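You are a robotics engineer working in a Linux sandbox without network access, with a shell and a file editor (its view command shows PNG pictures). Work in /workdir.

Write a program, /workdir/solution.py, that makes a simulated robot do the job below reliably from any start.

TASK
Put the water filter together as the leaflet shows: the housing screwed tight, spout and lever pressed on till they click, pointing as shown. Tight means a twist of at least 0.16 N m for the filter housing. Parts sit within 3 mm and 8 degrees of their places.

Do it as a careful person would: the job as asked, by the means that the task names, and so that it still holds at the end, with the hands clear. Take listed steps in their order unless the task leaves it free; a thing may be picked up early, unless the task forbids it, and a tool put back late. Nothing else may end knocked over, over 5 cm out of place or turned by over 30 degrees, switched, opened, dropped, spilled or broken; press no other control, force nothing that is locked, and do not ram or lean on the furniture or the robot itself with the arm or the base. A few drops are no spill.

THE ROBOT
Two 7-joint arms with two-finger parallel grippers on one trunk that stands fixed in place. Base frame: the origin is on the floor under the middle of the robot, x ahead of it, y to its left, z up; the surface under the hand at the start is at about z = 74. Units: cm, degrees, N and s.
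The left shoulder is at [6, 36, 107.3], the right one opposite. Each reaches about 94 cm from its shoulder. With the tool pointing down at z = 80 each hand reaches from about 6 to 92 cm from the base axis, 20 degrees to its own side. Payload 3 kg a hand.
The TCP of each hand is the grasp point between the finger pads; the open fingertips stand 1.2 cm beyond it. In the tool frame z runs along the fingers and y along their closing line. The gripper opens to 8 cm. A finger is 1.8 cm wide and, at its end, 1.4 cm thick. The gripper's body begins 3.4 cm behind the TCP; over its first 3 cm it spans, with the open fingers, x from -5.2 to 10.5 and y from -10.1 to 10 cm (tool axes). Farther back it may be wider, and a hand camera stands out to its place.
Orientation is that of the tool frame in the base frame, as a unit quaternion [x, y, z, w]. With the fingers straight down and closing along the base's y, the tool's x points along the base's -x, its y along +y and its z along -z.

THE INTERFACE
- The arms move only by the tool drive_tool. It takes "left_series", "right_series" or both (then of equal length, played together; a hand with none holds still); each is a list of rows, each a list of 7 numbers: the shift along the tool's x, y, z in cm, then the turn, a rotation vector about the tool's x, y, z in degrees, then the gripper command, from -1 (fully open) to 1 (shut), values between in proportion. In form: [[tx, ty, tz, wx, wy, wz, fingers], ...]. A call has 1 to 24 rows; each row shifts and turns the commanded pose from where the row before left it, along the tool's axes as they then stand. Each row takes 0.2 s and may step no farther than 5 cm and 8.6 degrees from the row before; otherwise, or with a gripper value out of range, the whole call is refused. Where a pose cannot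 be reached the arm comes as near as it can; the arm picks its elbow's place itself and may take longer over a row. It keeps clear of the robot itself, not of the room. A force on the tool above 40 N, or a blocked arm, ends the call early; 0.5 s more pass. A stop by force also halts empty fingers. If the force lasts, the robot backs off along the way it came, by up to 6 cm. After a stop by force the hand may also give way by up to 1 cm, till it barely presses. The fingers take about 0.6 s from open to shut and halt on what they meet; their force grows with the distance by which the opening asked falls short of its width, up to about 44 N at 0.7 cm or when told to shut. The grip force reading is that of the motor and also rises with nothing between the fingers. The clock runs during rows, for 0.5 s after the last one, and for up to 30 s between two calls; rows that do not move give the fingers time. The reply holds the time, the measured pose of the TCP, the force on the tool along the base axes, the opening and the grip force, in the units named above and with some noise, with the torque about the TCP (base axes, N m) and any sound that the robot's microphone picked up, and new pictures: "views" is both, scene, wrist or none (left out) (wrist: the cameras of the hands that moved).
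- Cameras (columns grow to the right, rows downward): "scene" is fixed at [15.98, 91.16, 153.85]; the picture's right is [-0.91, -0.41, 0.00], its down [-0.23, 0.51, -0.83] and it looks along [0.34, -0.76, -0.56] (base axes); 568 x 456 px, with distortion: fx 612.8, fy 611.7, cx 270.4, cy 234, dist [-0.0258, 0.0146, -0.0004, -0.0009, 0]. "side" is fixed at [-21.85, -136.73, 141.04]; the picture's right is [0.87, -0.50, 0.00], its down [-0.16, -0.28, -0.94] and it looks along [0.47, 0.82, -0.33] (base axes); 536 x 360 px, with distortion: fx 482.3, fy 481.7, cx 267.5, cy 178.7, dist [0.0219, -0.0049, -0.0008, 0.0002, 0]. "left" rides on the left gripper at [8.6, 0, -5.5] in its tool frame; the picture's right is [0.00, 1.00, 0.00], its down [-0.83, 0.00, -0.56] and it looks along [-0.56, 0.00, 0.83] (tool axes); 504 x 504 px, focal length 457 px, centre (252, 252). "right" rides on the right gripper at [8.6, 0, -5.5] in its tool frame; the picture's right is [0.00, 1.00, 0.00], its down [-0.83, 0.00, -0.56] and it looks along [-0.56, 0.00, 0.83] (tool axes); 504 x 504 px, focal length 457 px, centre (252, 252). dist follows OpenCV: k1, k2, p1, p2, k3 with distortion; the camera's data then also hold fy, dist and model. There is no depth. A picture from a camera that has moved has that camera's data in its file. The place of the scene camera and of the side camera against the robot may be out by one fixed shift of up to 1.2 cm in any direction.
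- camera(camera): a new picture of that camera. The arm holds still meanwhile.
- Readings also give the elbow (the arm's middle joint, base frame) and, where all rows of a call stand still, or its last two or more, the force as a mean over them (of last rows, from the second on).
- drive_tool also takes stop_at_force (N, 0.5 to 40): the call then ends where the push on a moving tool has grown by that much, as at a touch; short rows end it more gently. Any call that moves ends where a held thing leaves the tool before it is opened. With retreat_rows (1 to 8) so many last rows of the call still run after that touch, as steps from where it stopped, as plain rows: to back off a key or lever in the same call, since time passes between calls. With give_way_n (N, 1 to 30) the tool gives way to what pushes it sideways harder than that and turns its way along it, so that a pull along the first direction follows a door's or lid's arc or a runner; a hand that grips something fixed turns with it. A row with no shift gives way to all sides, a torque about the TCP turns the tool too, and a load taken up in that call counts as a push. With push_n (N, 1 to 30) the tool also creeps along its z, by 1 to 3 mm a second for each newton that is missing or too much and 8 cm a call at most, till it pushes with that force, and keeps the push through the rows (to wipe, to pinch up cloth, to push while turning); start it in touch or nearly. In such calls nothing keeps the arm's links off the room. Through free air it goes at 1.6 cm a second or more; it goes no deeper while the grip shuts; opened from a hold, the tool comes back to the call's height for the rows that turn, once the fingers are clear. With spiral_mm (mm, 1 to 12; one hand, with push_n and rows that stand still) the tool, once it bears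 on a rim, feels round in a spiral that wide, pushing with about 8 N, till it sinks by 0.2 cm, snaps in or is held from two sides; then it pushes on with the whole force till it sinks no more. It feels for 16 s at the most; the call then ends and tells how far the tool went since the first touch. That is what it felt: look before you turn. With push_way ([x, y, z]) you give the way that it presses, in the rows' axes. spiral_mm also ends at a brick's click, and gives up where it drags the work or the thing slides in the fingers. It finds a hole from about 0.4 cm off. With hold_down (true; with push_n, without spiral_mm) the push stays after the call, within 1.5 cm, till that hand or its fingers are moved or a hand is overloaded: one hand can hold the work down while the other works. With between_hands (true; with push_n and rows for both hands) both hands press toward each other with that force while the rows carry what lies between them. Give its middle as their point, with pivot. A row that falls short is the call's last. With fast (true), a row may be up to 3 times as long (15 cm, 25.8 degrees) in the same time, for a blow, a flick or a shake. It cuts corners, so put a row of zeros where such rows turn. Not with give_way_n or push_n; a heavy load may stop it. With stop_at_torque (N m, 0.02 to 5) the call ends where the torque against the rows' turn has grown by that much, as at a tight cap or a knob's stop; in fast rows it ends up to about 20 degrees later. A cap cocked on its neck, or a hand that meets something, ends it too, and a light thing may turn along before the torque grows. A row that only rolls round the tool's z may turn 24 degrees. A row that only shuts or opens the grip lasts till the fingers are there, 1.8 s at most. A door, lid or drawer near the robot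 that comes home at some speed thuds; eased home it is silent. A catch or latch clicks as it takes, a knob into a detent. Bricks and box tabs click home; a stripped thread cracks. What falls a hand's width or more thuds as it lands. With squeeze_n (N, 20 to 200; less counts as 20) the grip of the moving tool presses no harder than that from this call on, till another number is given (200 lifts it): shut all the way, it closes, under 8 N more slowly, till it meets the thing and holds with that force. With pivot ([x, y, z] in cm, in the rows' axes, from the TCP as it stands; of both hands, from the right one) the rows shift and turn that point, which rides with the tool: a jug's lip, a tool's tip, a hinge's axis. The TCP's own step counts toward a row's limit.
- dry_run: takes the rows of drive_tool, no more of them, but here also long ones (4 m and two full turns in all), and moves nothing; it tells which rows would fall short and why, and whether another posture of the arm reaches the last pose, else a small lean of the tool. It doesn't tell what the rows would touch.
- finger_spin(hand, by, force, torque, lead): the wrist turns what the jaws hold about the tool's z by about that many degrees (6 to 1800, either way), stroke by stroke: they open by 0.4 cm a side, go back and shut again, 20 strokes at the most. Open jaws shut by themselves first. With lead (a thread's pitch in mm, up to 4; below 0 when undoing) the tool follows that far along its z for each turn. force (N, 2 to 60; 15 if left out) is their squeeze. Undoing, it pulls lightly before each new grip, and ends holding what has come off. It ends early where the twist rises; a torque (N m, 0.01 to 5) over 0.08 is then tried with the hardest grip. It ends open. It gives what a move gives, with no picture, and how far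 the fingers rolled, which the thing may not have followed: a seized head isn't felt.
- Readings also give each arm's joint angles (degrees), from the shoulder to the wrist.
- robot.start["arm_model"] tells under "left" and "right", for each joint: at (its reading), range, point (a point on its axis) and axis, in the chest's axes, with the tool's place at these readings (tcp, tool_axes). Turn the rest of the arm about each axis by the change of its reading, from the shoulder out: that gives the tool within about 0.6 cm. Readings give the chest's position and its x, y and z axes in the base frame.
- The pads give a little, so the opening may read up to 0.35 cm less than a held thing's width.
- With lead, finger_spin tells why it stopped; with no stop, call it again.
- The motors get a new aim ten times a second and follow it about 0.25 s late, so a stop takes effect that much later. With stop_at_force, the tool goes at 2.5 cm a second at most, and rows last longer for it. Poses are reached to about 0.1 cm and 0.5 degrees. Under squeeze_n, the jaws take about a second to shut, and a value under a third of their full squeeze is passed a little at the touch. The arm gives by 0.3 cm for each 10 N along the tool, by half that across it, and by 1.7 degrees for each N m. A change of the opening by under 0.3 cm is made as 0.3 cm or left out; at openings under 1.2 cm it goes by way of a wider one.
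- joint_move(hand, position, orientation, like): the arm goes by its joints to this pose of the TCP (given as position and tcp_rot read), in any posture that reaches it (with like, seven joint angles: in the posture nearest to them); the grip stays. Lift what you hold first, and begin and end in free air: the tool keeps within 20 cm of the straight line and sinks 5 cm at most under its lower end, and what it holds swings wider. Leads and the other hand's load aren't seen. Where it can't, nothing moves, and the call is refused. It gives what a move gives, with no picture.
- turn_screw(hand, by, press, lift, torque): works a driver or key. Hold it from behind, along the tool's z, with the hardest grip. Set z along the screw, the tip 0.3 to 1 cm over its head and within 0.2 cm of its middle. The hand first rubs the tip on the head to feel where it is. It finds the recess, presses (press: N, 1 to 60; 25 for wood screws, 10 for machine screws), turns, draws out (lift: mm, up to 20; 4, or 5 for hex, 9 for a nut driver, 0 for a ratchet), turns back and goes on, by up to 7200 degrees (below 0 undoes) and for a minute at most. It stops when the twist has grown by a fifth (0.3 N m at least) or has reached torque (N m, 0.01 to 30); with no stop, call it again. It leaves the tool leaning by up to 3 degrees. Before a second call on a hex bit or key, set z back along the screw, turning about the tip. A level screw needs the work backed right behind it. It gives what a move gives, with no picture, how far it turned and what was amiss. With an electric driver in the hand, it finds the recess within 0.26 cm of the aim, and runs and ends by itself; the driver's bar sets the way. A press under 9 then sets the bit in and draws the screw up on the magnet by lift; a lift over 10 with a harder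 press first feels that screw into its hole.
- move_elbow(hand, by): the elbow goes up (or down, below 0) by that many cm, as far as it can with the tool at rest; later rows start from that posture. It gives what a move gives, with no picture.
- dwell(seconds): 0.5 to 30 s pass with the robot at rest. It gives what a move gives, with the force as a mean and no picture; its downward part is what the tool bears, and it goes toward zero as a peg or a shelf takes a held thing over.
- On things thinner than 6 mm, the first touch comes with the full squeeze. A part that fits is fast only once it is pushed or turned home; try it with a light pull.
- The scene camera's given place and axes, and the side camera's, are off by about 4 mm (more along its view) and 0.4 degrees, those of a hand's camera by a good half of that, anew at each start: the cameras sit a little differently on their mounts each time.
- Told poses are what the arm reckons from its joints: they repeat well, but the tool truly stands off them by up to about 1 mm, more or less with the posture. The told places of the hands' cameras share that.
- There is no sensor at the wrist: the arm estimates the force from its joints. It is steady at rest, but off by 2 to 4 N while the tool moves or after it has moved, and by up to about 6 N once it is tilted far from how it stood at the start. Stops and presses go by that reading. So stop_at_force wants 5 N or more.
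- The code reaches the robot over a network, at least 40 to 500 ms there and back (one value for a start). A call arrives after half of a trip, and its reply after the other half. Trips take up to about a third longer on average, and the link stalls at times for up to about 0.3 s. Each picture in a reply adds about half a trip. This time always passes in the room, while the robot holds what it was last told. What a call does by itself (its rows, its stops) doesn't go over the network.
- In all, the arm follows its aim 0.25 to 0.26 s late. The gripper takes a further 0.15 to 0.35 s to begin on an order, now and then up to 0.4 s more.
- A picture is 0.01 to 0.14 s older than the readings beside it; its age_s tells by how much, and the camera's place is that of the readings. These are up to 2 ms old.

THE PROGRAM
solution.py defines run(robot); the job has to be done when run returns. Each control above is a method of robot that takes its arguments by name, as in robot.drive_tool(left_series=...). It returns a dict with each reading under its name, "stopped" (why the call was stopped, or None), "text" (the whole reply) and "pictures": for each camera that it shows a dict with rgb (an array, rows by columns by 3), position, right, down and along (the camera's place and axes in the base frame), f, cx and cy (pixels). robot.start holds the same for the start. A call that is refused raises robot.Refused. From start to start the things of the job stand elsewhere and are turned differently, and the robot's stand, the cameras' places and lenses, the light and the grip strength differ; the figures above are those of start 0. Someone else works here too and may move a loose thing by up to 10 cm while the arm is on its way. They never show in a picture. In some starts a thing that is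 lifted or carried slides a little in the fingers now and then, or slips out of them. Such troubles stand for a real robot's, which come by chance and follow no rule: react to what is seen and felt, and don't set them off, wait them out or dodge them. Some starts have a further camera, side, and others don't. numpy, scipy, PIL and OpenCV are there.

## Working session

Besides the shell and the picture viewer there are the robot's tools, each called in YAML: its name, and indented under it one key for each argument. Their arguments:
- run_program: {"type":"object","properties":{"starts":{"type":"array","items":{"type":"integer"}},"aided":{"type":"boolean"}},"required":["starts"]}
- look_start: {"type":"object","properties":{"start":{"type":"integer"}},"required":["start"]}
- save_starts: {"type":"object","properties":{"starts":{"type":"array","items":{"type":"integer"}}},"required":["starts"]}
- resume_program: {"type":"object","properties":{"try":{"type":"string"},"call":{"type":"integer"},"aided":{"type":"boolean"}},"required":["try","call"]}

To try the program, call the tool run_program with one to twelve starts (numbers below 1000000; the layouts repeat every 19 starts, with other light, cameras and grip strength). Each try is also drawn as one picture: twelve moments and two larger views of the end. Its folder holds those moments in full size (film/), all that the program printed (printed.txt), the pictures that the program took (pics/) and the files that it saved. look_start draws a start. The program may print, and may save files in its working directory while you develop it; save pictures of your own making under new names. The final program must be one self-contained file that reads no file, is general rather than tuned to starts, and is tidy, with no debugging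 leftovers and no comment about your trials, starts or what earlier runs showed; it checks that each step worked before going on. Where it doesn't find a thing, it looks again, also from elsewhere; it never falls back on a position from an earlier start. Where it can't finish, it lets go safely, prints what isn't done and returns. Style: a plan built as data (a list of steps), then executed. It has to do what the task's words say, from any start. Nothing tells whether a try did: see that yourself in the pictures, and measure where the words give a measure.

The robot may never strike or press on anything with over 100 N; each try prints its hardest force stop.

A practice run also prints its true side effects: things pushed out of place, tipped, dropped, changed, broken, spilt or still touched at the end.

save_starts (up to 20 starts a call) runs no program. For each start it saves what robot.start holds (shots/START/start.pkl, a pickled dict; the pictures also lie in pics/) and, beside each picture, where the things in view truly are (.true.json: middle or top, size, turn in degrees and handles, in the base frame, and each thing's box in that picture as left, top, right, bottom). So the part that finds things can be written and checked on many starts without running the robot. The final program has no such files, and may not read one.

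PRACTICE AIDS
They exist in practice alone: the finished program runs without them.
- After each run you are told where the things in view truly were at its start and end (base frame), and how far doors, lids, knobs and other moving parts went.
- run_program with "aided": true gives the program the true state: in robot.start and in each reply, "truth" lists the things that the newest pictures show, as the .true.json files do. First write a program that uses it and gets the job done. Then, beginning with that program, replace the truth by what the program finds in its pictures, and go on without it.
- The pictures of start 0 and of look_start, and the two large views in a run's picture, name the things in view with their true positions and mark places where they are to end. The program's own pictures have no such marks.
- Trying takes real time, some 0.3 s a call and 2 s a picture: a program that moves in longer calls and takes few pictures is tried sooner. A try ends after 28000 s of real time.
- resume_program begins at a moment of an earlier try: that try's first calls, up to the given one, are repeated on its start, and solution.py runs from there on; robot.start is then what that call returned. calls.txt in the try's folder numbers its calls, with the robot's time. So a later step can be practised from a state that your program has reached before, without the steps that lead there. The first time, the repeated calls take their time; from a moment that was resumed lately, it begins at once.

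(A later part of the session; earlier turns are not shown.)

```bash
cd /workdir/dev && cat src/h_planning.py; cat build.sh tail.py ed.py lib.py p1.py
```

```text
# ---------------------------------------------------------------- choosing grips and ways

LOOK_FROM = 7.0
CRUISE = TABLE + 23.0


class Room:
    """What stands on the table: known things, and clutter of which only the rough bulk is known."""

    def __init__(self, things, clutter):
        self.things, self.clutter = things, clutter
        self.points = np.vstack([np.zeros((0, 3))] + [thing.skin for thing in things])

    @staticmethod
    def least_gaps(points, poses, bodies):
        gaps = np.full(len(poses), 3.0)
        for body in bodies:
            low, high = body.shape.hull.min(0) - 3, body.shape.hull.max(0) + 3
            for k, pose in enumerate(poses):
                local = carry(inverse(pose @ body.pose), points)
                local = local[((local > low) & (local < high)).all(1)]
                if len(local):
                    gaps[k] = min(gaps[k], body.shape.gap(local).min())
        return gaps

    def clearance(self, poses, bodies):
        """How near the bodies, which ride with the tool, come to a known thing at each pose; 3 cm at the most."""
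        places = np.reshape(poses, (-1, 4, 4))[:, :3, 3]
        near = ((self.points > places.min(0, initial=999) - 32) & (self.points < places.max(0, initial=-999) + 32)).all(1)
        return self.least_gaps(self.points[near], poses, bodies)

    def arm_clearance(self, chain, joints):
        balls = chain.balls(joints)
        gaps = [thing.gap(balls) for thing in self.things if thing.shape is LEAFLET] + [balls[..., 2] - TABLE - 6]
        return np.min(gaps, axis=(0, 2)) - 6.0


def hand(opening):
    return [Thing(PALM, np.eye(4)), Thing(Fingers(opening), np.eye(4))]


def lowest(poses, bodies):
    """The height of the lowest point of the bodies at each pose."""
    poses = np.reshape(poses, (-1, 4, 4))
    return (poses[:, 2, :3] @ np.vstack([body.hull for body in bodies]).T).min(1) + poses[:, 2, 3]


def way_by_rows(arm, goal, room):
    """Poses that lead up, across and down to the goal, no higher than the things on the way require."""
    bodies = hand(arm.width) + [arm.load] * (arm.load is not None)
    spin = spin_between(arm.aim, goal)
    spins = [spin, spin - 360 * np.sign(spin)]
    for height in range(0, 30, 2):
        start, end = [at_level(pose, max(arm.aim[2, 3], goal[2, 3]) + height) for pose in (arm.aim, goal)]
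        for spin in list(spins):
            across = between(start, end, spin, stride=2.0, swing=3.75)
            checked = [start] + across[:-1] if height else across[:-1]
            if lowest([start] + across, bodies).min() < TABLE + 1.0:
                continue
            if min(room.clearance(checked, bodies).min(initial=3), Room.least_gaps(room.clutter, checked, bodies).min(initial=3) + 1) < 1.0 and height < 28:
                continue
            path = between(arm.aim, start) + across[::-2][::-1] + between(end, goal)
            joints, spare = arm.chain.follow(path, arm.joints)
            if spare[2:].min(initial=9) > 2 and room.arm_clearance(arm.chain, joints).min() > 1:
                return path
            spins.remove(spin)
    return None


def way_by_joints(arm, goal, room):
    """Poses above the tool and above the goal between which the arm can swing freely, and the posture to end in."""
    bodies = hand(arm.width) + [arm.load] * (arm.load is not None)
    for level in CRUISE + np.arange(0, 21, 4):
        start, end = [raised(pose, max(level - lowest(pose, bodies)[0], 0)) for pose in (arm.aim, goal)]
        postures, spare = arm.chain.postures([goal])
        ends = [arm.chain.follow(between(low, high), joints)[0][-1]
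                for low, high, joints in ((arm.aim, start, arm.joints), (goal, end, postures[0]))]
        sweep = np.linspace(*ends, 24)
        tools = arm.chain.forward(sweep)[0]
        if (room.clearance(tools[1:-1], bodies).min() > 2.5 and room.arm_clearance(arm.chain, sweep).min() > 1
                and tools[:, 2, 3].min() > min(start[2, 3], end[2, 3]) - 8):
            return start, end, ends[1]
    raise Trouble(f"there is no free way for the {arm.side} arm")


class Grip(NamedTuple):
    """A way to hold a part: the tool's pose in the part's frame, and the part's width between the pads."""
    tool: np.ndarray
    width: float
    for_seating: bool
    cost: float


def grips(shape, height, width, spins=(0,), tilts=(0,), for_seating=True, cost=0.0):
    """The grips with the pads' middle at a height on the part's z that leave the part room in the hand."""
    found = []
    for spin, tilt in itertools.product(spins, tilts):
        tool = shift(z=height) @ turn(Z, spin) @ DOWN @ turn(Y, tilt) @ shift(z=-PAD_MIDDLE)
        skin = carry(inverse(tool), shape.skin)
        if PALM.gap(skin).min() > 0.25 and Fingers(width + 0.3).gap(skin).min() > 0.04:
            found.append(Grip(tool, width, for_seating, cost + abs(tilt) / 60))
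    return found


class Reach:
    """How well each arm can hold a part at a pose: by each grip, and in each of the part's equal positions."""

    def __init__(self, arms, pose, equals, grips, room):
        self.places = np.array([pose @ equal for equal in equals])
        self.worth, self.joints = {}, {}
        tools = np.array([self.places @ grip.tool for grip in grips]).reshape(-1, 4, 4)
        openings = np.repeat([grip.width + SLACK for grip in grips], len(equals))
        room_left = np.minimum(lowest(tools, hand(8)[:1]) - TABLE - 0.3, 2.0)
        for opening in set(openings):
            room_left[(openings == opening) & (lowest(tools, hand(opening)[1:]) < TABLE + 0.05)] = -1
        spares = {}
        for arm in arms:
            spares[arm], self.joints[arm] = np.full(len(tools), -90.0), np.zeros((len(tools), 7))
            some = room_left > 0.3
            if some.any():
                joints, spare = arm.chain.postures(tools[some])
                spare_above = arm.chain.solve(shift(z=LOOK_FROM) @ tools[some], joints, 4)[1]
                spares[arm][some] = np.where(room.arm_clearance(arm.chain, joints) > 1, np.minimum(spare, spare_above), -90)
                self.joints[arm][some] = joints
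        room_left[np.max(list(spares.values()), axis=0) < 5] = -1
        crowding = np.zeros(len(tools))
        for opening, height in itertools.product(set(openings), (0, 3, 6)):
            some = (openings == opening) & (room_left > 0.3)
            room_left[some] = np.minimum(room_left[some], room.clearance(shift(z=height) @ tools[some], hand(opening)))
            if height == 0:
                crowding[some] = np.clip(1 - Room.least_gaps(room.clutter, tools[some], hand(opening)), 0, 2)
        for arm in arms:
            worth = np.minimum(spares[arm], 30) / 30 + np.sqrt(np.maximum(room_left, 0)) * 1.5 - crowding
            self.worth[arm] = np.where((spares[arm] >= 5) & (room_left > 0.3), worth, -np.inf).reshape(len(grips), -1)
            self.joints[arm] = self.joints[arm].reshape(len(grips), -1, 7)

    def by_grip(self):
        return np.max([worth.max(1) for worth in self.worth.values()], axis=0)


class Leg(NamedTuple):
    """One carry: the part's pose as it is taken and as it is put down."""
    worth: float
    arm: Arm
    grip: Grip
    start: np.ndarray
    end: np.ndarray


def best_leg(start, end, grips):
    legs = []
    for arm in start.worth:
        swing = np.abs(start.joints[arm][:, :, None] - end.joints[arm][:, None]).max(-1)
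        worth = start.worth[arm][:, :, None] + end.worth[arm][:, None] - swing / 300
        worth -= np.array([grip.cost for grip in grips])[:, None, None]
        g, s, e = np.unravel_index(worth.argmax(), worth.shape)
        legs.append(Leg(worth[g, s, e], arm, grips[g], start.places[s], end.places[e]))
    return max(legs, key=first)


SLACK = 1.8


def best_few(grips, worth, count=10):
    order = np.argsort(-(worth - [grip.cost for grip in grips]))
    order = order[np.isfinite(worth[order])]
    return [grips[k] for k in order[::len(order) // count + 1]]


def plan_leg(arms, step, pose, seat, stops, room):
    """The next carry of a part: to its seat if one grip serves both ends, else to a stop for a new grip.

    Gives the leg, and whether it ends at the seat.
    """
    def reach(at, grips):
        return Reach(arms, at, step.equals, grips, room)

    seating = [grip for grip in step.grips if grip.for_seating]
    at_seat = reach(seat, seating)
    seating = [grip for grip, worth in zip(seating, at_seat.by_grip()) if np.isfinite(worth)]
    if not seating:
        raise Trouble(f"no arm can reach the seat of the {step.part}")
    at_seat = reach(seat, seating)
    direct = best_leg(reach(pose, seating), at_seat, seating)
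    if np.isfinite(direct.worth):
        return direct, True
    taking = best_few(step.grips, reach(pose, step.grips).by_grip())
    if not taking:
        raise Trouble(f"no arm can take the {step.part} as it lies")
    seating = best_few(seating, at_seat.by_grip())
    at_start, at_seat, routes = reach(pose, taking), reach(seat, seating), []
    for stop in stops:
        leg = best_leg(at_start, reach(stop, taking), taking)
        if np.isfinite(leg.worth):
            worth = leg.worth + best_leg(reach(stop, seating), at_seat, seating).worth - distance(pose, stop) / 40
            routes += [(worth, leg)] * int(np.isfinite(worth))
        if len(routes) >= 6:
            break
    if not routes:
        raise Trouble(f"there is no place to take a new grip on the {step.part}")
    return max(routes, key=first)[1], False
#!/bin/bash
cd /workdir/dev; if [ "$1" = final ]; then cat src/*.py > ../solution.py; else cat src/*.py tail.py > ../solution.py; fi
python -c "import ast;ast.parse(open('/workdir/solution.py').read())"; wc -l ../solution.py


# ---- development logging
import pickle, time, traceback
np.set_printoptions(precision=2, suppress=True, linewidth=200)
_LOG, _NOTES = [], []
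_CEN={'seal':('rubber seal',(0,0,.6)),'cartridge':('carbon cartridge',(0,0,3.65)),'sleeve':('pleated sleeve',(0,0,4.2)),'stopper':('cartridge stopper',(0,0,1.3)),'housing':('filter housing',(0,0,6.5)),'spout':('filter spout',(2.45,0,5.87)),'lever':('filter lever',(0,-1.05,.9)),'base':('water filter base',(0,.9,2.9))}
class _Proxy:
    def __init__(s, robot): s._r = robot; s.start = robot.start; s.Refused = robot.Refused; _LOG.append(('start', {}, dict(robot.start)))
    def __getattr__(s, name):
        def call(**kw):
            try: o = getattr(s._r, name)(**kw)
            except s.Refused as e: _LOG.append((name, kw, str(e))); raise
            _LOG.append((name, kw, dict(o))); return o
        return call
_run = run
def run(robot):
    try: _run(_Proxy(robot))
    except Exception: print(traceback.format_exc()[-700:])
    finally: pickle.dump(_LOG, open('log.pkl', 'wb'))
def sub(f,a,b):
    f='/workdir/dev/src/'+f;s=open(f).read();assert s.count(a)==1,(f,a,s.count(a));open(f,'w').write(s.replace(a,b))
def cut(f,a,b,new):
    f='/workdir/dev/src/'+f;s=open(f).read();i=s.index(a);j=s.index(b,i) if b else len(s);open(f,'w').write(s[:i]+new+s[j:])
import sys,glob,pickle,time,os
from PIL import Image
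SRC=sorted(glob.glob('/workdir/dev/src/*.py'))
exec(compile(''.join(open(f).read() for f in SRC),'/workdir/dev/all.py','exec'))
open('/workdir/dev/all.py','w').write(''.join(open(f).read() for f in SRC))
np.set_printoptions(precision=3,suppress=True,linewidth=190)
def told(pic): return frame(pic['position'],Rotation.from_matrix(np.array([pic['right'],pic['down'],pic['along']]).T).as_matrix())
def tcp(st,h): return frame(st[h+'_position'],Rotation.from_quat(st[h+'_tcp_rot']).as_matrix())
def tile(ims,cols,out='/workdir/dev/m1.png'):
    h=max(i.shape[0] for i in ims);w=max(i.shape[1] for i in ims);M=np.zeros((h*((len(ims)+cols-1)//cols),w*cols,3),np.uint8)
    for k,i in enumerate(ims): M[(k//cols)*h:(k//cols)*h+i.shape[0],(k%cols)*w:(k%cols)*w+i.shape[1]]=i
    Image.fromarray(M).save(out)
def overlay(view,things,others=(),size=500,crop=True,solid=True,gamma=.8):
    P=[];C=[]
    for j,t in enumerate(things):
        p=carry(t.pose,t.shape.edges(carry(inverse(t.pose),view.eye))[0]);s=view.shows(view.project(p),0)
        for b in list(others)+view.in_front+list(things)*solid: s[s]=~b.hides(p[s],view.eye)
        P.append(view.project(p[s]));C+=[[(0,255,0),(255,0,255),(255,255,0),(0,255,255)][j%4]]*s.sum()
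    P=np.vstack(P);lo=np.zeros(2);n=504
    if crop and len(P):
        n=int(min(504,np.ptp(P,axis=0).max()+24));lo=np.clip(np.round((P.min(0)+P.max(0)-n)/2),0,504-n)
    x,y=lo.astype(int);k=size/n
    im=cv2.resize((255*(view.rgb[y:y+n,x:x+n]/255.)**gamma).astype(np.uint8),(size,size),interpolation=cv2.INTER_CUBIC if k>1 else cv2.INTER_AREA)
    for q,c in zip(P,C): cv2.circle(im,tuple(np.round(((q-lo+.5)*k-.5)*16).astype(int)),13,c,-1,cv2.LINE_AA,4)
    return np.ascontiguousarray(im[::-1,::-1])
NAMES={'rubber seal':SEAL,'carbon cartridge':CARTRIDGE,'pleated sleeve':SLEEVE,'cartridge stopper':STOPPER,'filter housing':HOUSING,'filter spout':SPOUT,'filter lever':LEVER,'water filter base':BASE,'spout stand':STAND}
CEN={'rubber seal':(0,0,.6),'carbon cartridge':(0,0,3.65),'pleated sleeve':(0,0,4.2),'cartridge stopper':(0,0,1.3),'filter housing':(0,0,6.5),'filter spout':(2.45,0,5.87),'filter lever':(0,-1.05,.9),'water filter base':(0,.9,2.9),'spout stand':(0,0,1.35)}
def trues(truth): return {t['name']:Thing(NAMES[t['name']],frame(t['centre'])@turn(Z,t['yaw'])@turn(Y,t['tilt'])@frame(-np.array(CEN[t['name']]))) for t in truth if t['name'] in NAMES}
def loadviews(*files):
    L=sum([pickle.load(open(f if '/' in f else f'/workdir/runs/{f}/log.pkl','rb')) for f in files],[]);best={'left':(0,CAMERA),'right':(0,CAMERA)};out=[]
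    for n,h,st,pic in L:
        if best[h][0]<.88:
            f,s=fit(Thing(Fingers(st[h+'_width']),np.eye(4)),[View(pic,CAMERA,[])],[],np.array([.17,.17,.3,.03,.03,.15]),CAMERA,solid=False)
            if s>max(.75,best[h][0]): best[h]=(s,inverse(f.pose)@CAMERA)
    for n,h,st,pic in L:
        tool=told(pic)@inverse(CAMERA);v=View(pic,tool@best[h][1],[Thing(Fingers(st[h+'_width']),tool)]);v.name,v.h,v.st,v.tool=n,h,st,tool;v.T=trues(st.get('truth') or []);out.append(v)
    return out
import json
def layout(s):
    T={}
    for k in(s%19,s%19+19):
        for f in glob.glob(f'/workdir/shots/{k}/pics/*.true.json'):
            j=json.load(open(f));j=j['things'] if isinstance(j,dict) else j
            T.update({x.shape:x for x in trues([t for t in j if 'centre' in t]).values()})
    return T
PAL={'table':(200,180,130),'pale':(255,255,255),'glass':(120,220,220),'blue':(0,0,255),'red':(255,0,0),'wood':(150,80,0),'dark':(70,0,90)}
def paintpic(v,op=None):
    im=np.zeros((504,504,3),np.uint8)
    for k,c in PAL.items(): im[v.paints&PAINTS[k]>0]=c
    if op is not None: im[~op]//=3
    return im[::-1,::-1]
t0=__import__('time').time()
exec(open('/workdir/dev/lib.py').read());print('import',time.time()-t0,[len(s.grips) for s in PLAN])
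class R: pass
for s in range(int(sys.argv[1]),int(sys.argv[2])):
    r=R();r.start=pickle.load(open(f'/workdir/shots/{s}/start.pkl','rb'));J=Job(r);T=layout(s)
    lf=[t for f in glob.glob(f'/workdir/shots/{s}/pics/*.true.json')+glob.glob(f'/workdir/shots/{s+19}/pics/*.true.json') for t in json.load(open(f))['things'] if t['name']=='leaflet' and abs(t['centre'][1])<25]
    J.leaflets=[Thing(LEAFLET,frame(t['centre'][:2]+[74])@turn(Z,t['yaw']+90)@shift(-9.6)) for t in lf[:1]]
    for n,k in KINDS.items():
        if k.shape in T: J.note(n,T[k.shape])
    if 'stand' in J.things: J.note('spout',Thing(SPOUT,J.things['stand'].pose@IN_STAND))
    J.top=(GROUND[...,0]>J.things['base'].middle[0]-28)&(GROUND[...,1]<35);out=[];t0=time.time()
    for st in PLAN:
        if st.part not in J.things: out.append(st.part+' ?');J.note(st.part,Thing(KINDS[st.part].shape,J.seat_of(st)));continue
        for k in range(3):
            try: leg,fin=plan_leg(list(J.arms.values()),st,J.things[st.part].pose,J.seat_of(st),J.stops(st.part),J.room(st.part))
            except Trouble as e: out.append('FAIL '+str(e));J.note(st.part,Thing(KINDS[st.part].shape,J.seat_of(st)));break
            a=leg.arm;a.aim=raised(leg.start@leg.grip.tool,2.2);a.joints=a.chain.postures([a.aim])[0][0];a.width=leg.grip.width;t=J.things.pop(st.part);a.load=Thing(t.shape,inverse(leg.grip.tool))
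            p=way_by_rows(a,raised(leg.end,st.looks[0] if fin else 2)@leg.grip.tool,J.room())
            out.append(f"{st.part[:4]}{'' if fin else '>'} {a.side[0]}{leg.worth:.1f} "+('NOWAY' if p is None else f'{len(p)}r z{max(lowest(p,[a.load]))-74:.0f}'));J.note(st.part,Thing(t.shape,leg.end))
            if fin: break
    print(s,len(lf),' | '.join(out),round(time.time()-t0,1))
```

```bash
cd /workdir/dev && cat src/i_job.py; cat list.txt
```

```text
# ---------------------------------------------------------------- the plan

class Step(NamedTuple):
    """Putting one part in its place."""
    part: str
    seat: np.ndarray    # the part's pose in the frame of the base
    grips: list
    equals: list        # turns after which the part is the same
    looks: tuple        # heights over the seat at which part and base are compared; nothing touches above the last
    lower_to: float     # height over the seat to which it must go without force
    finish: str         # "drop", "screw" or "click"
    centre_on: str = "base"
    squeeze: float = 9.0    # how far the jaws are asked to shut beyond the part's width


SPINS = [turn(Z, spin) for spin in range(0, 360, 15)]


def either_way_up(height):
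    return SPINS + [shift(z=height) @ UPSIDE_DOWN @ spin for spin in SPINS]


PLAN = [
    Step("seal", POST @ shift(z=2.6), grips(SEAL, 1.05, 2.6) + grips(SEAL, 1.4, 2.6, tilts=(-45,), for_seating=False),
         either_way_up(1.2), looks=(5.3, 3.7), lower_to=1.25, finish="drop", squeeze=0.35),
    Step("cartridge", POST @ shift(z=3.8),
         grips(CARTRIDGE, 5.9, 3.4) + grips(CARTRIDGE, 5.9, 3.4, tilts=(-45, -50), for_seating=False),
         either_way_up(7.3), looks=(4.2, 2.5), lower_to=0.0, finish="drop"),
    Step("sleeve", POST @ shift(z=2.6),
         grips(SLEEVE, 7.0, 5.0) + grips(SLEEVE, 6.8, 5.0, tilts=(-45, -55), for_seating=False),
         either_way_up(8.4), looks=(10.8, 9.0), lower_to=0.0, finish="drop", centre_on="cartridge"),
    Step("stopper", POST @ shift(z=10.1), grips(STOPPER, 2.4, 1.8),
         SPINS, looks=(3.6, 1.6), lower_to=0.0, finish="drop", centre_on="cartridge"),
    Step("housing", POST @ shift(z=2.6),
         grips(HOUSING, 12.1, 3.8) + grips(HOUSING, 12.35, 3.8, tilts=(-45, -55), for_seating=False, cost=-0.5),
         SPINS, looks=(12.0, 1.9), lower_to=0.8, finish="screw"),
    Step("spout", SOCKET @ shift(z=3.1),
         grips(SPOUT, 8.4, 0.9, spins=range(-30, 31, 15), tilts=(0, -12, 12))
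         + grips(SPOUT, 8.4, 0.9, spins=range(150, 211, 15), tilts=(0, -12, 12), cost=1.0),
         [UPRIGHT], looks=(4.0, 2.1), lower_to=0.25, finish="click"),
    Step("lever", STEM @ shift(z=3.15),
         grips(LEVER, 1.35, 2.5, spins=range(0, 360, 6), tilts=(-35, -30, -25, 0, 15, 20, 25, 30)),
         [UPRIGHT], looks=(3.8, 1.6), lower_to=0.75, finish="click"),
]

STATIONS = [("left", 34, 33, 20), ("left", 34, 6, 20), ("left", 52, 16, 14),
            ("right", 34, -33, 20), ("right", 34, -6, 20), ("right", 52, -16, 14)]
FOUND = 1.1


def station(x, y, pitch, height=50.0):
    """The tool pose that holds the camera over a point of the table, pitched forward."""
    return shift(x, y, TABLE + height) @ turn(Y, -pitch) @ DOWN @ turn(Z, 90) @ inverse(CAMERA)


# ---------------------------------------------------------------- carrying it out

class Job:
    def __init__(self, robot):
        self.arms = {side: Arm(robot, side) for side in ("left", "right")}
        self.things, self.seated, self.unsure = {}, [], set(KINDS)
        self.leaflets, self.clutter, self.top = [], np.zeros((0, 3)), None

    # -- knowing where things are

    def others(self, *names):
        return [thing for name, thing in self.things.items() if name not in names]

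    def room(self, *without):
        return Room(self.others(*without) + self.leaflets, self.clutter)

    def note(self, name, thing):
        """Record where a thing is. What is seated rides with the base."""
        if name == "base" and self.seated:
            motion = thing.pose @ inverse(self.things["base"].pose)
            self.things.update({part: self.things[part].moved(motion) for part in self.seated})
        self.things[name] = thing
        self.unsure.discard(name)

    def survey(self):
        """Look over the whole table with both hands."""
        views = []
        for side, *place in STATIONS:
            arm = self.use(self.arms[side])
            self.swing(arm, station(*place))
            views.append(arm.look())
        search = Search(views, [])
        self.top, self.leaflets = search.table_top(), search.leaflets()
        search.account_for(*self.leaflets)
        self.recognise(search, self.top)
        self.clutter = search.clutter(self.top)

    def recognise(self, search, area):
        """Check the things that the views should show, and search the area for those that are missing."""
        loose = [name for name in KINDS if name not in self.seated]
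        for name in loose:
            thing = self.things.get(name)
            if thing is not None and any(view.shows(view.project(thing.hull)).mean() > 0.8 for view in search.views):
                score, seen = Search(search.views, self.others(name)).judge(thing)
                self.unsure.add(name)
                if score > FOUND:
                    self.note(name, seen)
        search.account_for(*self.others(*self.unsure))
        for name in [name for name in loose if name in self.unsure]:
            score, thing = 0.0, None
            if name == "spout" and "stand" in self.things:
                score, thing = search.judge(Thing(SPOUT, self.things["stand"].pose @ IN_STAND))
            if score < FOUND:
                score, thing = search.find(KINDS[name], area)
            if score > FOUND:
                self.note(name, thing)
                search.account_for(thing)

    def look_for(self, name):
        """Look from above round where the thing was last, then over the whole table, then from other places."""
        if name in self.things:
            x, y, _ = self.things[name].middle
            arm = self.use(self.arms["left" if y > 0 else "right"])
            views = []
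            for side in (-7, 7):
                self.swing(arm, station(np.clip(x - 14, 30, 58), y + side, 16, 44))
                views.append(arm.look())
            near = np.hypot(GROUND[..., 0] - x, GROUND[..., 1] - y) < 25
            self.recognise(Search(views, self.leaflets), self.top & near)
        if name in self.unsure:
            self.survey()
        if name in self.unsure:
            raise Trouble(f"the {name} is not to be seen")

    # -- getting about

    def use(self, arm):
        """Get the other arm out of this one's way."""
        for other in self.arms.values():
            if other is not arm and distance(other.aim, other.park) > 3:
                self.swing(other, other.park)
        return arm

    def swing(self, arm, goal):
        """Go to the goal by the joints, high above everything."""
        if self.top is None and arm.aim[2, 3] < CRUISE + 9:
            arm.line(at_level(arm.aim, CRUISE + 10))
        start, end, joints = way_by_joints(arm, goal, self.room())
        if distance(arm.aim, start) > 0.5:
            arm.line(start)
        arm.jump(end, joints)
        if distance(end, goal) > 0.5:
            arm.line(goal)

    def carry_to(self, arm, goal):
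        path = way_by_rows(arm, goal, self.room())
        if path is None:
            self.swing(arm, goal)
        else:
            arm.follow(path)

    def stops(self, name):
        """Upright poses for a part on free spots of the table, the nearest first."""
        kind, here = KINDS[name], self.things[name].middle
        inland = cv2.distanceTransform(self.top.astype(np.uint8), cv2.DIST_L2, 3) * CELL > 8
        spots = GROUND[::8, ::8][inland[::8, ::8]]
        spots = spots[np.argsort(np.linalg.norm(spots - here, axis=1))]
        taken = np.vstack([self.room(name).points, self.clutter])[:, :2]
        rest = resting(kind.shape, UPRIGHT)[0]
        needed = np.abs(carry(rest, kind.shape.hull)[:, :2]).max() + 3.5
        for spot in spots[:120]:
            if np.linalg.norm(taken - spot[:2], axis=1).min() > needed:
                yield from [frame(spot) @ turn(Z, yaw) @ rest for yaw in range(0, 1 if kind.round else 360, 60)]

    # -- handling a part

    def seat_of(self, step):
        seat = self.things["base"].pose @ step.seat
        if step.centre_on != "base":
            guide = self.things[step.centre_on]
            seat[:2, 3] = carry(guide.pose, guide.shape.hull[:, 2].max() * Z)[:2]
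        return seat

    def take(self, step, leg):
        """Go to the part, look at it from close by and grip it. False if it has to be planned anew."""
        arm, name, grip = self.use(leg.arm), step.part, leg.grip
        believed = Thing(KINDS[name].shape, leg.start)
        self.swing(arm, raised(leg.start @ grip.tool, LOOK_FROM))
        arm.jaws(grip.width + SLACK)
        score, thing = Search([arm.look()], self.others(name)).judge(believed, np.array([0.3, 0.3, 0.06, 0.3, 0.3, 3.0]))
        if score < FOUND:
            self.unsure.add(name)
            return False
        self.note(name, thing)
        tool = thing.pose @ grip.tool
        tool = raised(tool, max(TABLE + 0.12 - lowest(tool, hand(arm.width))[0], 0))
        arm.line(raised(tool, LOOK_FROM - 2.5))
        if arm.feel_to(tool, 8, 0.25) > 0.3:
            self.unsure.add(name)
            raise Trouble(f"the hand met something on its way to the {name}")
        before = arm.aim
        arm.jaws(grip.width - step.squeeze)
        if not -0.45 < arm.width - grip.width < 0.25:
            self.unsure.add(name)
            raise Trouble(f"the fingers closed to {arm.width:.1f} cm, not on the {name}")
        load = self.things.pop(name).moved(inverse(before))
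        arm.load = load.moved(shift(y=-carry(load.pose, carry(grip.tool, PAD_MIDDLE * Z))[1]))
        arm.follow(between(arm.aim, raised(arm.aim, 2.2), stride=0.75))
        return True

    def see_load(self, arm, view):
        """Find how the part sits in the fingers now."""
        hinge, others = arm.aim @ shift(z=PAD_MIDDLE), self.others()
        kept, support = fit(arm.held, [view], others, np.array([0.04, 0.02, 0.03, 0.2, 0.5, 1.5]), hinge)
        slid, better = fit(arm.held, [view], others, np.array([0.3, 0.03, 0.4, 0.5, 5.0, 2.0]), hinge)
        if better > support + 0.08:
            kept, support = slid, better
        arm.load = kept.moved(inverse(arm.aim))
        return support

    def see_base(self, view, others, doubt):
        base, support = fit(self.things["base"], [view], self.others("base") + others,
                            np.array([doubt, doubt, 0.06, 0.1, 0.1, 5 * doubt]))
        if support < 0.35:
            self.unsure.add("base")
            raise Trouble("the base is not where it was")
        self.note("base", base)

    def tool_for(self, step, arm, place):
        """The tool pose that puts the held part at the place, with no needless turn of a round one."""
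        if KINDS[step.part].round:
            place = place @ turn(Z, -heading(inverse(arm.held.pose) @ place))
        return place @ inverse(arm.load.pose)

    def release(self, step, arm, grip):
        self.note(step.part, arm.held)
        arm.load = None
        arm.jaws(grip.width + SLACK)
        arm.follow(between(arm.aim, raised(arm.aim, LOOK_FROM), stride=1.5))

    def set_down(self, step, leg):
        arm = leg.arm
        self.carry_to(arm, raised(leg.end, 2.0) @ inverse(arm.load.pose))
        self.see_load(arm, arm.look())
        tool = self.tool_for(step, arm, leg.end)
        arm.line(raised(tool, 1.2))
        arm.feel_to(raised(tool, -0.3), 5, 0.12)
        self.release(step, arm, leg.grip)

    def line_up(self, step, arm, heights):
        """Compare part and base in pictures from the heights over the seat, till the part is right above it."""
        for number, height in enumerate(list(heights) + [heights[-1]] * 2):
            if number:
                tool = raised(self.tool_for(step, arm, self.seat_of(step)), height)
                arm.line(at_level(tool, max(tool[2, 3], arm.aim[2, 3] - 0.5)))
                if arm.aim[2, 3] > tool[2, 3] + 0.05 and arm.feel_to(tool, 6, 0.25) > 0.3:
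                    raise Trouble(f"the {step.part} met something above its seat")
            view = arm.look()
            self.see_base(view, [arm.held], 0.12 if number else 0.35)
            self.see_load(arm, view)
            miss = (arm.held.pose - self.seat_of(step))[:2, 3]
            if number >= len(heights) - 1 and np.linalg.norm(miss) < 0.1 and lean(arm.held.pose) < 1.0:
                return

    def seat(self, step, leg):
        arm = leg.arm
        self.carry_to(arm, raised(leg.end, step.looks[0]) @ inverse(arm.load.pose))
        self.line_up(step, arm, step.looks)
        for attempt in range(3):
            tool = self.tool_for(step, arm, self.seat_of(step))
            arm.line(raised(tool, step.looks[-1] - 0.1))
            if arm.feel_to(raised(tool, step.lower_to), 6, 0.15) < 0.3:
                break
            arm.line(raised(tool, step.looks[-1]))
            self.line_up(step, arm, step.looks[-1:])
        else:
            raise Trouble(f"the {step.part} does not go down to its seat")
        if step.finish == "screw":
            self.screw(arm, leg.grip)
        if step.finish == "click":
            self.click(step, arm)
        self.release(step, arm, leg.grip)
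        self.check_seat(step, arm.look())

    def screw(self, arm, grip):
        """Turn the housing in strokes, pressing down so that the base stays put, until the twist says it is tight."""
        def roll(degrees, stride, **options):
            return arm.play([arm.aim @ turn(Z, part) for part in spread(0, degrees, stride)[1:]], **options)

        def ease():
            level = arm.aim
            arm.play([raised(level, 0.045 * push - 0.03)])
            arm.aim = level

        push, turned = 14, 0.0
        while turned < 1500:
            if arm.chain.high[6] - arm.joints[6] < 70:
                arm.jaws(grip.width + 2.4)
                roll(arm.chain.low[6] + 20 - arm.joints[6], 22)
                arm.jaws(0)
            before = arm.joints[6]
            stroke = min(arm.chain.high[6] - 20 - before, 160)
            stopped = arm.play([arm.aim] * 4 + [arm.aim @ turn(Z, part) for part in spread(0, stroke, 8)[1:]],
                               push_n=push, stop_at_torque=0.35)
            if stopped:
                arm.play([arm.aim] * 6 + [arm.aim @ turn(Z, min(1.5 * k, 6)) for k in range(1, 8)], push_n=push, hold_down=True)
            twist = abs(arm.torque[2])
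            ease()
            turned += arm.joints[6] - before
            if stopped and twist > 0.3:
                arm.load = arm.load.moved(np.eye(4))
                return
        raise Trouble("the housing does not get tight")

    def click(self, step, arm):
        for force in (30, 36):
            arm.play([raised(arm.aim, -0.08 * k) for k in range(1, 25)], stop_at_force=force)
            if arm.heard:
                return
        raise Trouble(f"the {step.part} does not click")

    def check_seat(self, step, view):
        name = step.part
        self.see_base(view, [], 0.5 if step.finish == "screw" else 0.15)
        seat = self.seat_of(step)
        score, thing = Search([view], []).judge(Thing(KINDS[name].shape, seat), np.array([0.08, 0.08, 0.25, 0.5, 0.5, 3.0]))
< truncated lines 324-506 >
...er spout             [33.3, -14.6, 81.1] [6.8, 1.9, 11.7] -104.0 3 [75.1, 87.0] 
    filter lever             [30.3, 16.6, 74.9] [2.5, 4.6, 1.8] 174.0 0 [74.0, 75.8] 
    upper tier               [52.5, -35.0, 75.6] [16.6, 5.2, 3.2] -180.0 0 [74.0, 77.2] 
    leaflet                  [77.6, 11.5, 87.3] [42.0, 19.3, 26.5] -92.0 0 [74.0, 100.5] 
    divider                  [36.5, -37.9, 77.0] [4.5, 0.3, 4.1] -180.0 0 [75.0, 79.1] 
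    divider                  [36.5, -42.1, 77.0] [4.5, 0.3, 4.1] -180.0 0 [75.0, 79.1] 
    divider rack             [36.5, -40.0, 75.1] [7.4, 6.8, 2.2] -90.0 0 [74.0, 76.2] 
    inner lid                [52.5, -44.5, 74.9] [17.2, 5.8, 1.8] -180.0 0 [74.0, 75.8] 
    spout stand              [34.5, -10.0, 75.3] [14.0, 6.0, 2.7] -104.0 0 [74.0, 76.7] 
    sesame brittle packet    [43.5, 46.8, 75.3] [10.5, 4.8, 2.6] -2.0 0 [74.0, 76.6] 
== 10 [52.0, 23.17, 106.26] [47.92, -23.23, 99.41] scene [ 22.23  57.34 148.24] ['scene', 'right', 'left', 'side']
    water filter base        [60.8, 3.9, 76.9] [16.8, 12.4, 5.8] 140.0 0 [74.0, 79.8] 
    rubber seal              [58.6, 20.8, 74.6] [2.6, 2.6, 1.2] 152.0 0 [74.0, 75.2] 
    carbon cartridge         [69.8, 27.0, 77.6] [3.4, 3.4, 7.3] 47.0 0 [74.0, 81.3] 
    pleated sleeve           [45.0, 11.8, 78.2] [5.0, 5.0, 8.4] 9.0 0 [74.0, 82.4] 
    cartridge stopper        [68.9, -16.7, 75.3] [4.8, 4.8, 2.6] -48.0 0 [74.0, 76.6] 
    filter housing           [59.7, -25.9, 77.6] [7.2, 7.2, 13.0] -1.0 90 [74.0, 81.2] 
    filter spout             [38.6, -13.1, 81.1] [6.8, 1.9, 11.7] -88.0 3 [75.1, 87.0] 
    filter lever             [44.6, 4.5, 74.9] [2.5, 4.6, 1.8] 120.0 0 [74.0, 75.8] 
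    divider                  [46.5, -42.9, 77.0] [4.5, 0.3, 4.1] -180.0 0 [75.0, 79.1] 
    spout stand              [38.4, -8.4, 75.3] [14.0, 6.0, 2.7] -88.0 0 [74.0, 76.7] 
    divider                  [46.5, -47.1, 77.0] [4.5, 0.3, 4.1] -180.0 0 [75.0, 79.1] 
    divider rack             [46.5, -45.0, 75.1] [7.4, 6.8, 2.2] -90.0 0 [74.0, 76.2] 
    upper tier               [62.5, -40.0, 75.6] [16.6, 5.2, 3.2] -180.0 0 [74.0, 77.2] 
    sesame brittle packet    [53.5, 41.8, 75.3] [10.5, 4.8, 2.6] -2.0 0 [74.0, 76.6] 
    inner lid                [62.5, -49.5, 74.9] [17.2, 5.8, 1.8] -180.0 0 [74.0, 75.8] 
    teal mailer right inner wall [48.5, 51.9, 74.1] None None None None {'handles': [[48.5, 50.0, 74.1]], 'moves': 'turns', 'axis': [-1.0, 0.0, 0.0], 'pivot': [48.5, 54.5, 74.1], 'now': 0.0, 'shut_open': [90.0, 0.0]}
== 11 [57.52, 17.5, 109.4] [58.83, -37.22, 106.16] scene [ 25.99 -76.1  133.14] ['scene', 'right', 'left', 'side']
    water filter base        [51.3, -9.8, 76.9] [16.8, 12.4, 5.8] 6.0 0 [74.0, 79.8] 
    rubber seal              [29.2, 10.9, 74.6] [2.6, 2.6, 1.2] -84.0 0 [74.0, 75.2] 
    carbon cartridge         [55.7, 22.8, 77.6] [3.4, 3.4, 7.3] 20.0 0 [74.0, 81.3] 
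    pleated sleeve           [36.6, 22.2, 78.2] [5.0, 5.0, 8.4] 56.0 0 [74.0, 82.4] 
    cartridge stopper        [39.2, 8.5, 75.3] [4.8, 4.8, 2.6] 97.0 0 [74.0, 76.6] 
    filter housing           [51.1, 10.2, 77.6] [7.2, 7.2, 13.0] -89.0 90 [74.0, 81.2] 
    filter spout             [50.5, -33.9, 81.1] [6.8, 1.9, 11.7] -54.0 3 [75.1, 87.0] 
    filter lever             [31.6, -21.2, 74.9] [2.5, 4.6, 1.8] -155.0 0 [74.0, 75.8] 
    upper tier               [52.5, -45.0, 75.6] [16.6, 5.2, 3.2] -180.0 0 [74.0, 77.2] 
    spout stand              [47.7, -30.1, 75.3] [14.0, 6.0, 2.7] -54.0 0 [74.0, 76.7] 
    leaflet                  [76.2, 2.5, 87.3] [42.0, 19.3, 26.5] -87.0 0 [74.0, 100.5] 
    inner lid                [52.5, -54.5, 74.9] [17.2, 5.8, 1.8] -180.0 0 [74.0, 75.8] 
    divider                  [36.5, -47.9, 77.0] [4.5, 0.3, 4.1] -180.0 0 [75.0, 79.1] 
    divider                  [36.5, -52.1, 77.0] [4.5, 0.3, 4.1] -180.0 0 [75.0, 79.1] 
    divider rack             [36.5, -50.0, 75.1] [7.4, 6.8, 2.2] -90.0 0 [74.0, 76.2] 
    sesame brittle packet    [43.5, 36.8, 75.3] [10.5, 4.8, 2.6] -2.0 0 [74.0, 76.6] 
== 12 [54.86, 13.84, 108.01] [55.92, -25.85, 109.47] scene [ 10.31 -63.76 140.16] ['scene', 'right', 'left', 'side']
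    water filter base        [57.4, 2.3, 76.9] [16.8, 12.4, 5.8] 2.0 0 [74.0, 79.8] 
    rubber seal              [46.8, 13.2, 74.6] [2.6, 2.6, 1.2] 84.0 0 [74.0, 75.2] 
    carbon cartridge         [43.6, -3.3, 77.6] [3.4, 3.4, 7.3] -126.0 0 [74.0, 81.3] 
    pleated sleeve           [53.7, 25.6, 78.2] [5.0, 5.0, 8.4] -68.0 0 [74.0, 82.4] 
    cartridge stopper        [39.5, 3.9, 75.4] [4.8, 4.8, 2.6] 90.0 26 [73.0, 77.8] 
    filter housing           [61.4, -16.0, 77.6] [7.2, 7.2, 13.0] -112.0 90 [74.0, 81.2] 
    filter spout             [39.0, -26.4, 81.1] [6.8, 1.9, 11.7] -121.0 3 [75.1, 87.0] 
    filter lever             [42.1, 6.0, 74.9] [2.5, 4.6, 1.8] -125.0 0 [74.0, 75.8] 
    upper tier               [57.5, -40.0, 75.6] [16.6, 5.2, 3.2] -180.0 0 [74.0, 77.2] 
    spout stand              [41.4, -22.4, 75.3] [14.0, 6.0, 2.7] -121.0 0 [74.0, 76.7] 
    divider                  [41.5, -42.9, 77.0] [4.5, 0.3, 4.1] -180.0 0 [75.0, 79.1] 
    divider                  [41.5, -47.1, 77.0] [4.5, 0.3, 4.1] -180.0 0 [75.0, 79.1] 
    leaflet                  [82.0, -6.8, 87.3] [42.0, 19.3, 26.5] -83.0 0 [74.0, 100.5] 
    inner lid                [57.5, -49.5, 74.9] [17.2, 5.8, 1.8] -180.0 0 [74.0, 75.8] 
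    divider rack             [41.5, -45.0, 75.1] [7.4, 6.8, 2.2] -90.0 0 [74.0, 76.2] 
    sesame brittle packet    [48.5, 41.8, 75.3] [10.5, 4.8, 2.6] -2.0 0 [74.0, 76.6] 
== 13 [45.72, 32.54, 103.08] [49.82, -15.92, 108.59] scene [ 13.54 -93.89 157.5 ] ['scene', 'right', 'left', 'side']
    water filter base        [55.9, 1.2, 76.9] [16.8, 12.4, 5.8] 85.0 0 [74.0, 79.8] 
    rubber seal              [38.4, 20.8, 74.6] [2.6, 2.6, 1.2] 89.0 0 [74.0, 75.2] 
    carbon cartridge         [47.4, 28.8, 77.6] [3.4, 3.4, 7.3] -58.0 0 [74.0, 81.3] 
    pleated sleeve           [61.3, 22.0, 78.2] [5.0, 5.0, 8.4] -64.0 0 [74.0, 82.4] 
    cartridge stopper        [50.1, 14.8, 75.3] [4.8, 4.8, 2.6] -65.0 0 [74.0, 76.6] 
    filter housing           [64.1, -19.8, 77.6] [7.2, 7.2, 13.0] -93.0 90 [74.0, 81.2] 
    filter spout             [35.2, -9.2, 81.1] [6.8, 1.9, 11.7] -112.0 3 [75.1, 87.0] 
    filter lever             [45.3, 14.9, 74.9] [2.5, 4.6, 1.8] 43.0 0 [74.0, 75.8] 
    sesame brittle packet    [48.5, 46.8, 75.3] [10.5, 4.8, 2.6] -2.0 0 [74.0, 76.6] 
    teal mailer right inner wall [43.5, 56.8, 74.1] None None None None {'handles': [[43.5, 55.0, 74.1]], 'moves': 'turns', 'axis': [-1.0, 0.0, 0.0], 'pivot': [43.5, 59.4, 74.1], 'now': 0.0, 'shut_open': [90.0, 0.0]}
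    spout stand              [36.9, -4.8, 75.3] [14.0, 6.0, 2.7] -112.0 0 [74.0, 76.7] 
    divider                  [41.5, -37.9, 77.0] [4.5, 0.3, 4.1] -180.0 0 [75.0, 79.1] 
    upper tier               [57.5, -35.0, 75.6] [16.6, 5.2, 3.2] -180.0 0 [74.0, 77.2] 
    teal mailer right wall top [43.5, 59.8, 74.1] None None None None {'moves': 'turns', 'axis': [-1.0, 0.0, 0.0], 'pivot': [43.5, 60.1, 74.1], 'now': 0.0, 'shut_open': [90.0, 0.0]}
    divider                  [41.5, -42.1, 77.0] [4.5, 0.3, 4.1] -180.0 0 [75.0, 79.1] 
    teal mailer right outer wall [43.5, 62.7, 74.1] None None None None {'moves': 'turns', 'axis': [-1.0, 0.0, 0.0], 'pivot': [43.5, 65.4, 74.1], 'now': -0.0, 'shut_open': [90.0, 0.0]}
== 14 [67.43, 12.12, 102.42] [46.06, -33.94, 104.28] scene [ -8.14  32.62 149.5 ] ['scene', 'right', 'left', 'side']
    water filter base        [52.4, -8.3, 76.9] [16.8, 12.4, 5.8] -97.0 0 [74.0, 79.8] 
    rubber seal              [36.7, -4.8, 74.6] [2.6, 2.6, 1.2] -56.0 0 [74.0, 75.2] 
    carbon cartridge         [28.9, 13.9, 77.6] [3.4, 3.4, 7.3] 35.0 0 [74.0, 81.3] 
    pleated sleeve           [41.7, 6.9, 78.2] [5.0, 5.0, 8.4] -107.0 0 [74.0, 82.4] 
    cartridge stopper        [33.6, 3.6, 75.3] [4.8, 4.8, 2.6] -24.0 0 [74.0, 76.6] 
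    filter housing           [48.0, -30.0, 77.6] [7.2, 7.2, 13.0] -88.0 90 [74.0, 81.2] 
    filter spout             [32.3, -32.6, 81.1] [6.8, 1.9, 11.7] -105.0 3 [75.1, 87.0] 
    filter lever             [59.3, 4.9, 74.9] [2.5, 4.6, 1.8] -46.0 0 [74.0, 75.8] 
    leaflet                  [75.5, -5.3, 87.3] [42.0, 19.3, 26.5] -83.0 0 [74.0, 100.5] 
    spout stand              [33.5, -28.1, 75.3] [14.0, 6.0, 2.7] -105.0 0 [74.0, 76.7] 
    upper tier               [52.5, -50.0, 75.6] [16.6, 5.2, 3.2] -180.0 0 [74.0, 77.2] 
    divider                  [36.5, -52.9, 77.0] [4.5, 0.3, 4.1] -180.0 0 [75.0, 79.1] 
    divider                  [36.5, -57.1, 77.0] [4.5, 0.3, 4.1] -180.0 0 [75.0, 79.1] 
    divider rack             [36.5, -55.0, 75.1] [7.4, 6.8, 2.2] -90.0 0 [74.0, 76.2] 
    inner lid                [52.5, -59.5, 74.9] [17.2, 5.8, 1.8] -180.0 0 [74.0, 75.8] 
    sesame brittle packet    [43.5, 31.8, 75.3] [10.5, 4.8, 2.6] -2.0 0 [74.0, 76.6] 
== 15 [49.91, 21.97, 103.22] [52.66, -23.53, 98.71] scene [ 90.76  35.69 156.11] ['scene', 'right', 'left', 'side']
    water filter base        [63.6, -2.1, 76.9] [16.8, 12.4, 5.8] 180.0 0 [74.0, 79.8] 
    rubber seal              [37.5, -8.7, 74.6] [2.6, 2.6, 1.2] -179.0 0 [74.0, 75.2] 
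    carbon cartridge         [55.1, 15.2, 77.6] [3.4, 3.4, 7.3] -57.0 0 [74.0, 81.3] 
    pleated sleeve           [70.4, 21.3, 78.2] [5.0, 5.0, 8.4] 84.0 0 [74.0, 82.4] 
    cartridge stopper        [48.3, -25.4, 75.3] [4.8, 4.8, 2.6] 36.0 0 [74.0, 76.6] 
    filter housing           [41.2, 8.8, 77.6] [7.2, 7.2, 13.0] 135.0 90 [74.0, 81.2] 
    filter spout             [48.9, -12.0, 81.1] [6.8, 1.9, 11.7] -98.0 3 [75.1, 87.0] 
    filter lever             [56.5, 27.9, 74.9] [2.5, 4.6, 1.8] 101.0 0 [74.0, 75.8] 
    divider                  [46.5, -37.9, 77.0] [4.5, 0.3, 4.1] -180.0 0 [75.0, 79.1] 
    upper tier               [62.5, -35.0, 75.6] [16.6, 5.2, 3.2] -180.0 0 [74.0, 77.2] 
    divider                  [46.5, -42.1, 77.0] [4.5, 0.3, 4.1] -180.0 0 [75.0, 79.1] 
    spout stand              [49.6, -7.4, 75.3] [14.0, 6.0, 2.7] -98.0 0 [74.0, 76.7] 
    divider rack             [46.5, -40.0, 75.1] [7.4, 6.8, 2.2] -90.0 0 [74.0, 76.2] 
    inner lid                [62.5, -44.5, 74.9] [17.2, 5.8, 1.8] -180.0 0 [74.0, 75.8] 
    sesame brittle packet    [53.5, 46.8, 75.3] [10.5, 4.8, 2.6] -2.0 0 [74.0, 76.6] 
    rice tier                [59.5, -60.0, 76.1] [17.2, 5.8, 4.2] -90.0 0 [74.0, 78.2] 
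== 16 [54.98, 22.99, 104.96] [64.11, -24.35, 100.03] scene [ 19.3   90.61 170.46] ['scene', 'right', 'left', 'side']
    water filter base        [58.6, 7.8, 76.9] [16.8, 12.4, 5.8] 99.0 0 [74.0, 79.8] 
    rubber seal              [39.3, 17.1, 74.6] [2.6, 2.6, 1.2] 63.0 0 [74.0, 75.2] 
    carbon cartridge         [71.6, 21.0, 77.6] [3.4, 3.4, 7.3] 105.0 0 [74.0, 81.3] 
    pleated sleeve           [60.0, 30.4, 78.2] [5.0, 5.0, 8.4] 120.0 0 [74.0, 82.4] 
    cartridge stopper        [39.8, -5.8, 75.3] [4.8, 4.8, 2.6] -121.0 0 [74.0, 76.6] 
    filter housing           [67.8, -10.6, 77.6] [7.2, 7.2, 13.0] 168.0 90 [74.0, 81.2] 
    filter spout             [54.3, -17.6, 81.1] [6.8, 1.9, 11.7] -82.0 3 [75.1, 87.0] 
    filter lever             [45.8, 18.4, 74.9] [2.5, 4.6, 1.8] 94.0 0 [74.0, 75.8] 
    upper tier               [62.5, -35.0, 75.6] [16.6, 5.2, 3.2] -180.0 0 [74.0, 77.2] 
    spout stand              [53.6, -13.0, 75.3] [14.0, 6.0, 2.7] -82.0 0 [74.0, 76.7] 
    divider                  [46.5, -37.9, 77.0] [4.5, 0.3, 4.1] -180.0 0 [75.0, 79.1] 
    inner lid                [62.5, -44.5, 74.9] [17.2, 5.8, 1.8] -180.0 0 [74.0, 75.8] 
    divider                  [46.5, -42.1, 77.0] [4.5, 0.3, 4.1] -180.0 0 [75.0, 79.1] 
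    divider rack             [46.5, -40.0, 75.1] [7.4, 6.8, 2.2] -90.0 0 [74.0, 76.2] 
    sesame brittle packet    [53.5, 46.8, 75.3] [10.5, 4.8, 2.6] -2.0 0 [74.0, 76.6] 
    leaflet                  [87.5, 10.1, 87.3] [42.0, 19.3, 26.5] -92.0 0 [74.0, 100.5] 
== 17 [50.13, 10.85, 105.35] [45.31, -31.76, 102.2] scene [ 23.44  49.6  141.7 ] ['scene', 'right', 'left', 'side']
    water filter base        [58.7, -12.6, 76.9] [16.8, 12.4, 5.8] -63.0 0 [74.0, 79.8] 
    rubber seal              [46.6, 11.0, 74.6] [2.6, 2.6, 1.2] -167.0 0 [74.0, 75.2] 
    carbon cartridge         [41.5, -13.0, 77.6] [3.4, 3.4, 7.3] 52.0 0 [74.0, 81.3] 
    pleated sleeve           [51.8, 4.4, 78.2] [5.0, 5.0, 8.4] -52.0 0 [74.0, 82.4] 
    cartridge stopper        [42.4, -0.6, 75.3] [4.8, 4.8, 2.6] 53.0 0 [74.0, 76.6] 
    filter housing           [54.7, -37.7, 77.6] [7.2, 7.2, 13.0] -17.0 90 [74.0, 81.2] 
    filter spout             [40.8, -29.2, 81.1] [6.8, 1.9, 11.7] -81.0 3 [75.1, 87.0] 
    filter lever             [40.4, 11.2, 74.9] [2.5, 4.6, 1.8] 164.0 0 [74.0, 75.8] 
    spout stand              [40.0, -24.6, 75.3] [14.0, 6.0, 2.7] -81.0 0 [74.0, 76.7] 
    divider                  [41.5, -52.9, 77.0] [4.5, 0.3, 4.1] -180.0 0 [75.0, 79.1] 
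    upper tier               [57.5, -50.0, 75.6] [16.6, 5.2, 3.2] -180.0 0 [74.0, 77.2] 
    divider                  [41.5, -57.1, 77.0] [4.5, 0.3, 4.1] -180.0 0 [75.0, 79.1] 
    divider rack             [41.5, -55.0, 75.1] [7.4, 6.8, 2.2] -90.0 0 [74.0, 76.2] 
    sesame brittle packet    [48.5, 31.8, 75.3] [10.5, 4.8, 2.6] -2.0 0 [74.0, 76.6] 
    leaflet                  [80.1, -4.6, 87.3] [42.0, 19.3, 26.5] -90.0 0 [74.0, 100.5] 
    inner lid                [57.5, -59.5, 74.9] [17.2, 5.8, 1.8] -180.0 0 [74.0, 75.8] 
== 18 [65.46, 20.79, 105.66] [60.76, -24.33, 105.47] scene [ 17.76  64.92 137.1 ] ['scene', 'right', 'left', 'side']
    water filter base        [59.2, -7.9, 76.9] [16.8, 12.4, 5.8] 12.0 0 [74.0, 79.8] 
    rubber seal              [55.6, 26.1, 74.6] [2.6, 2.6, 1.2] -92.0 0 [74.0, 75.2] 
    carbon cartridge         [61.5, 18.1, 77.6] [3.4, 3.4, 7.3] -106.0 0 [74.0, 81.3] 
    pleated sleeve           [49.9, 17.6, 78.2] [5.0, 5.0, 8.4] 5.0 0 [74.0, 82.4] 
    cartridge stopper        [42.3, 18.0, 75.3] [4.8, 4.8, 2.6] 87.0 0 [74.0, 76.6] 
    filter housing           [40.3, 8.6, 77.6] [7.2, 7.2, 13.0] -7.0 90 [74.0, 81.2] 
    filter spout             [41.1, -25.6, 81.1] [6.8, 1.9, 11.7] -73.0 3 [75.1, 87.0] 
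    filter lever             [57.0, 6.5, 74.9] [2.5, 4.6, 1.8] 175.0 0 [74.0, 75.8] 
    leaflet                  [84.1, 7.7, 87.3] [42.0, 19.3, 26.5] -92.0 0 [74.0, 100.5] 
    upper tier               [57.5, -40.0, 75.6] [16.6, 5.2, 3.2] -180.0 0 [74.0, 77.2] 
    spout stand              [39.7, -21.1, 75.3] [14.0, 6.0, 2.7] -73.0 0 [74.0, 76.7] 
    divider                  [41.5, -42.9, 77.0] [4.5, 0.3, 4.1] -180.0 0 [75.0, 79.1] 
    inner lid                [57.5, -49.5, 74.9] [17.2, 5.8, 1.8] -180.0 0 [74.0, 75.8] 
    sesame brittle packet    [48.5, 41.8, 75.3] [10.5, 4.8, 2.6] -2.0 0 [74.0, 76.6] 
    divider                  [41.5, -47.1, 77.0] [4.5, 0.3, 4.1] -180.0 0 [75.0, 79.1] 
    divider rack             [41.5, -45.0, 75.1] [7.4, 6.8, 2.2] -90.0 0 [74.0, 76.2] 
```

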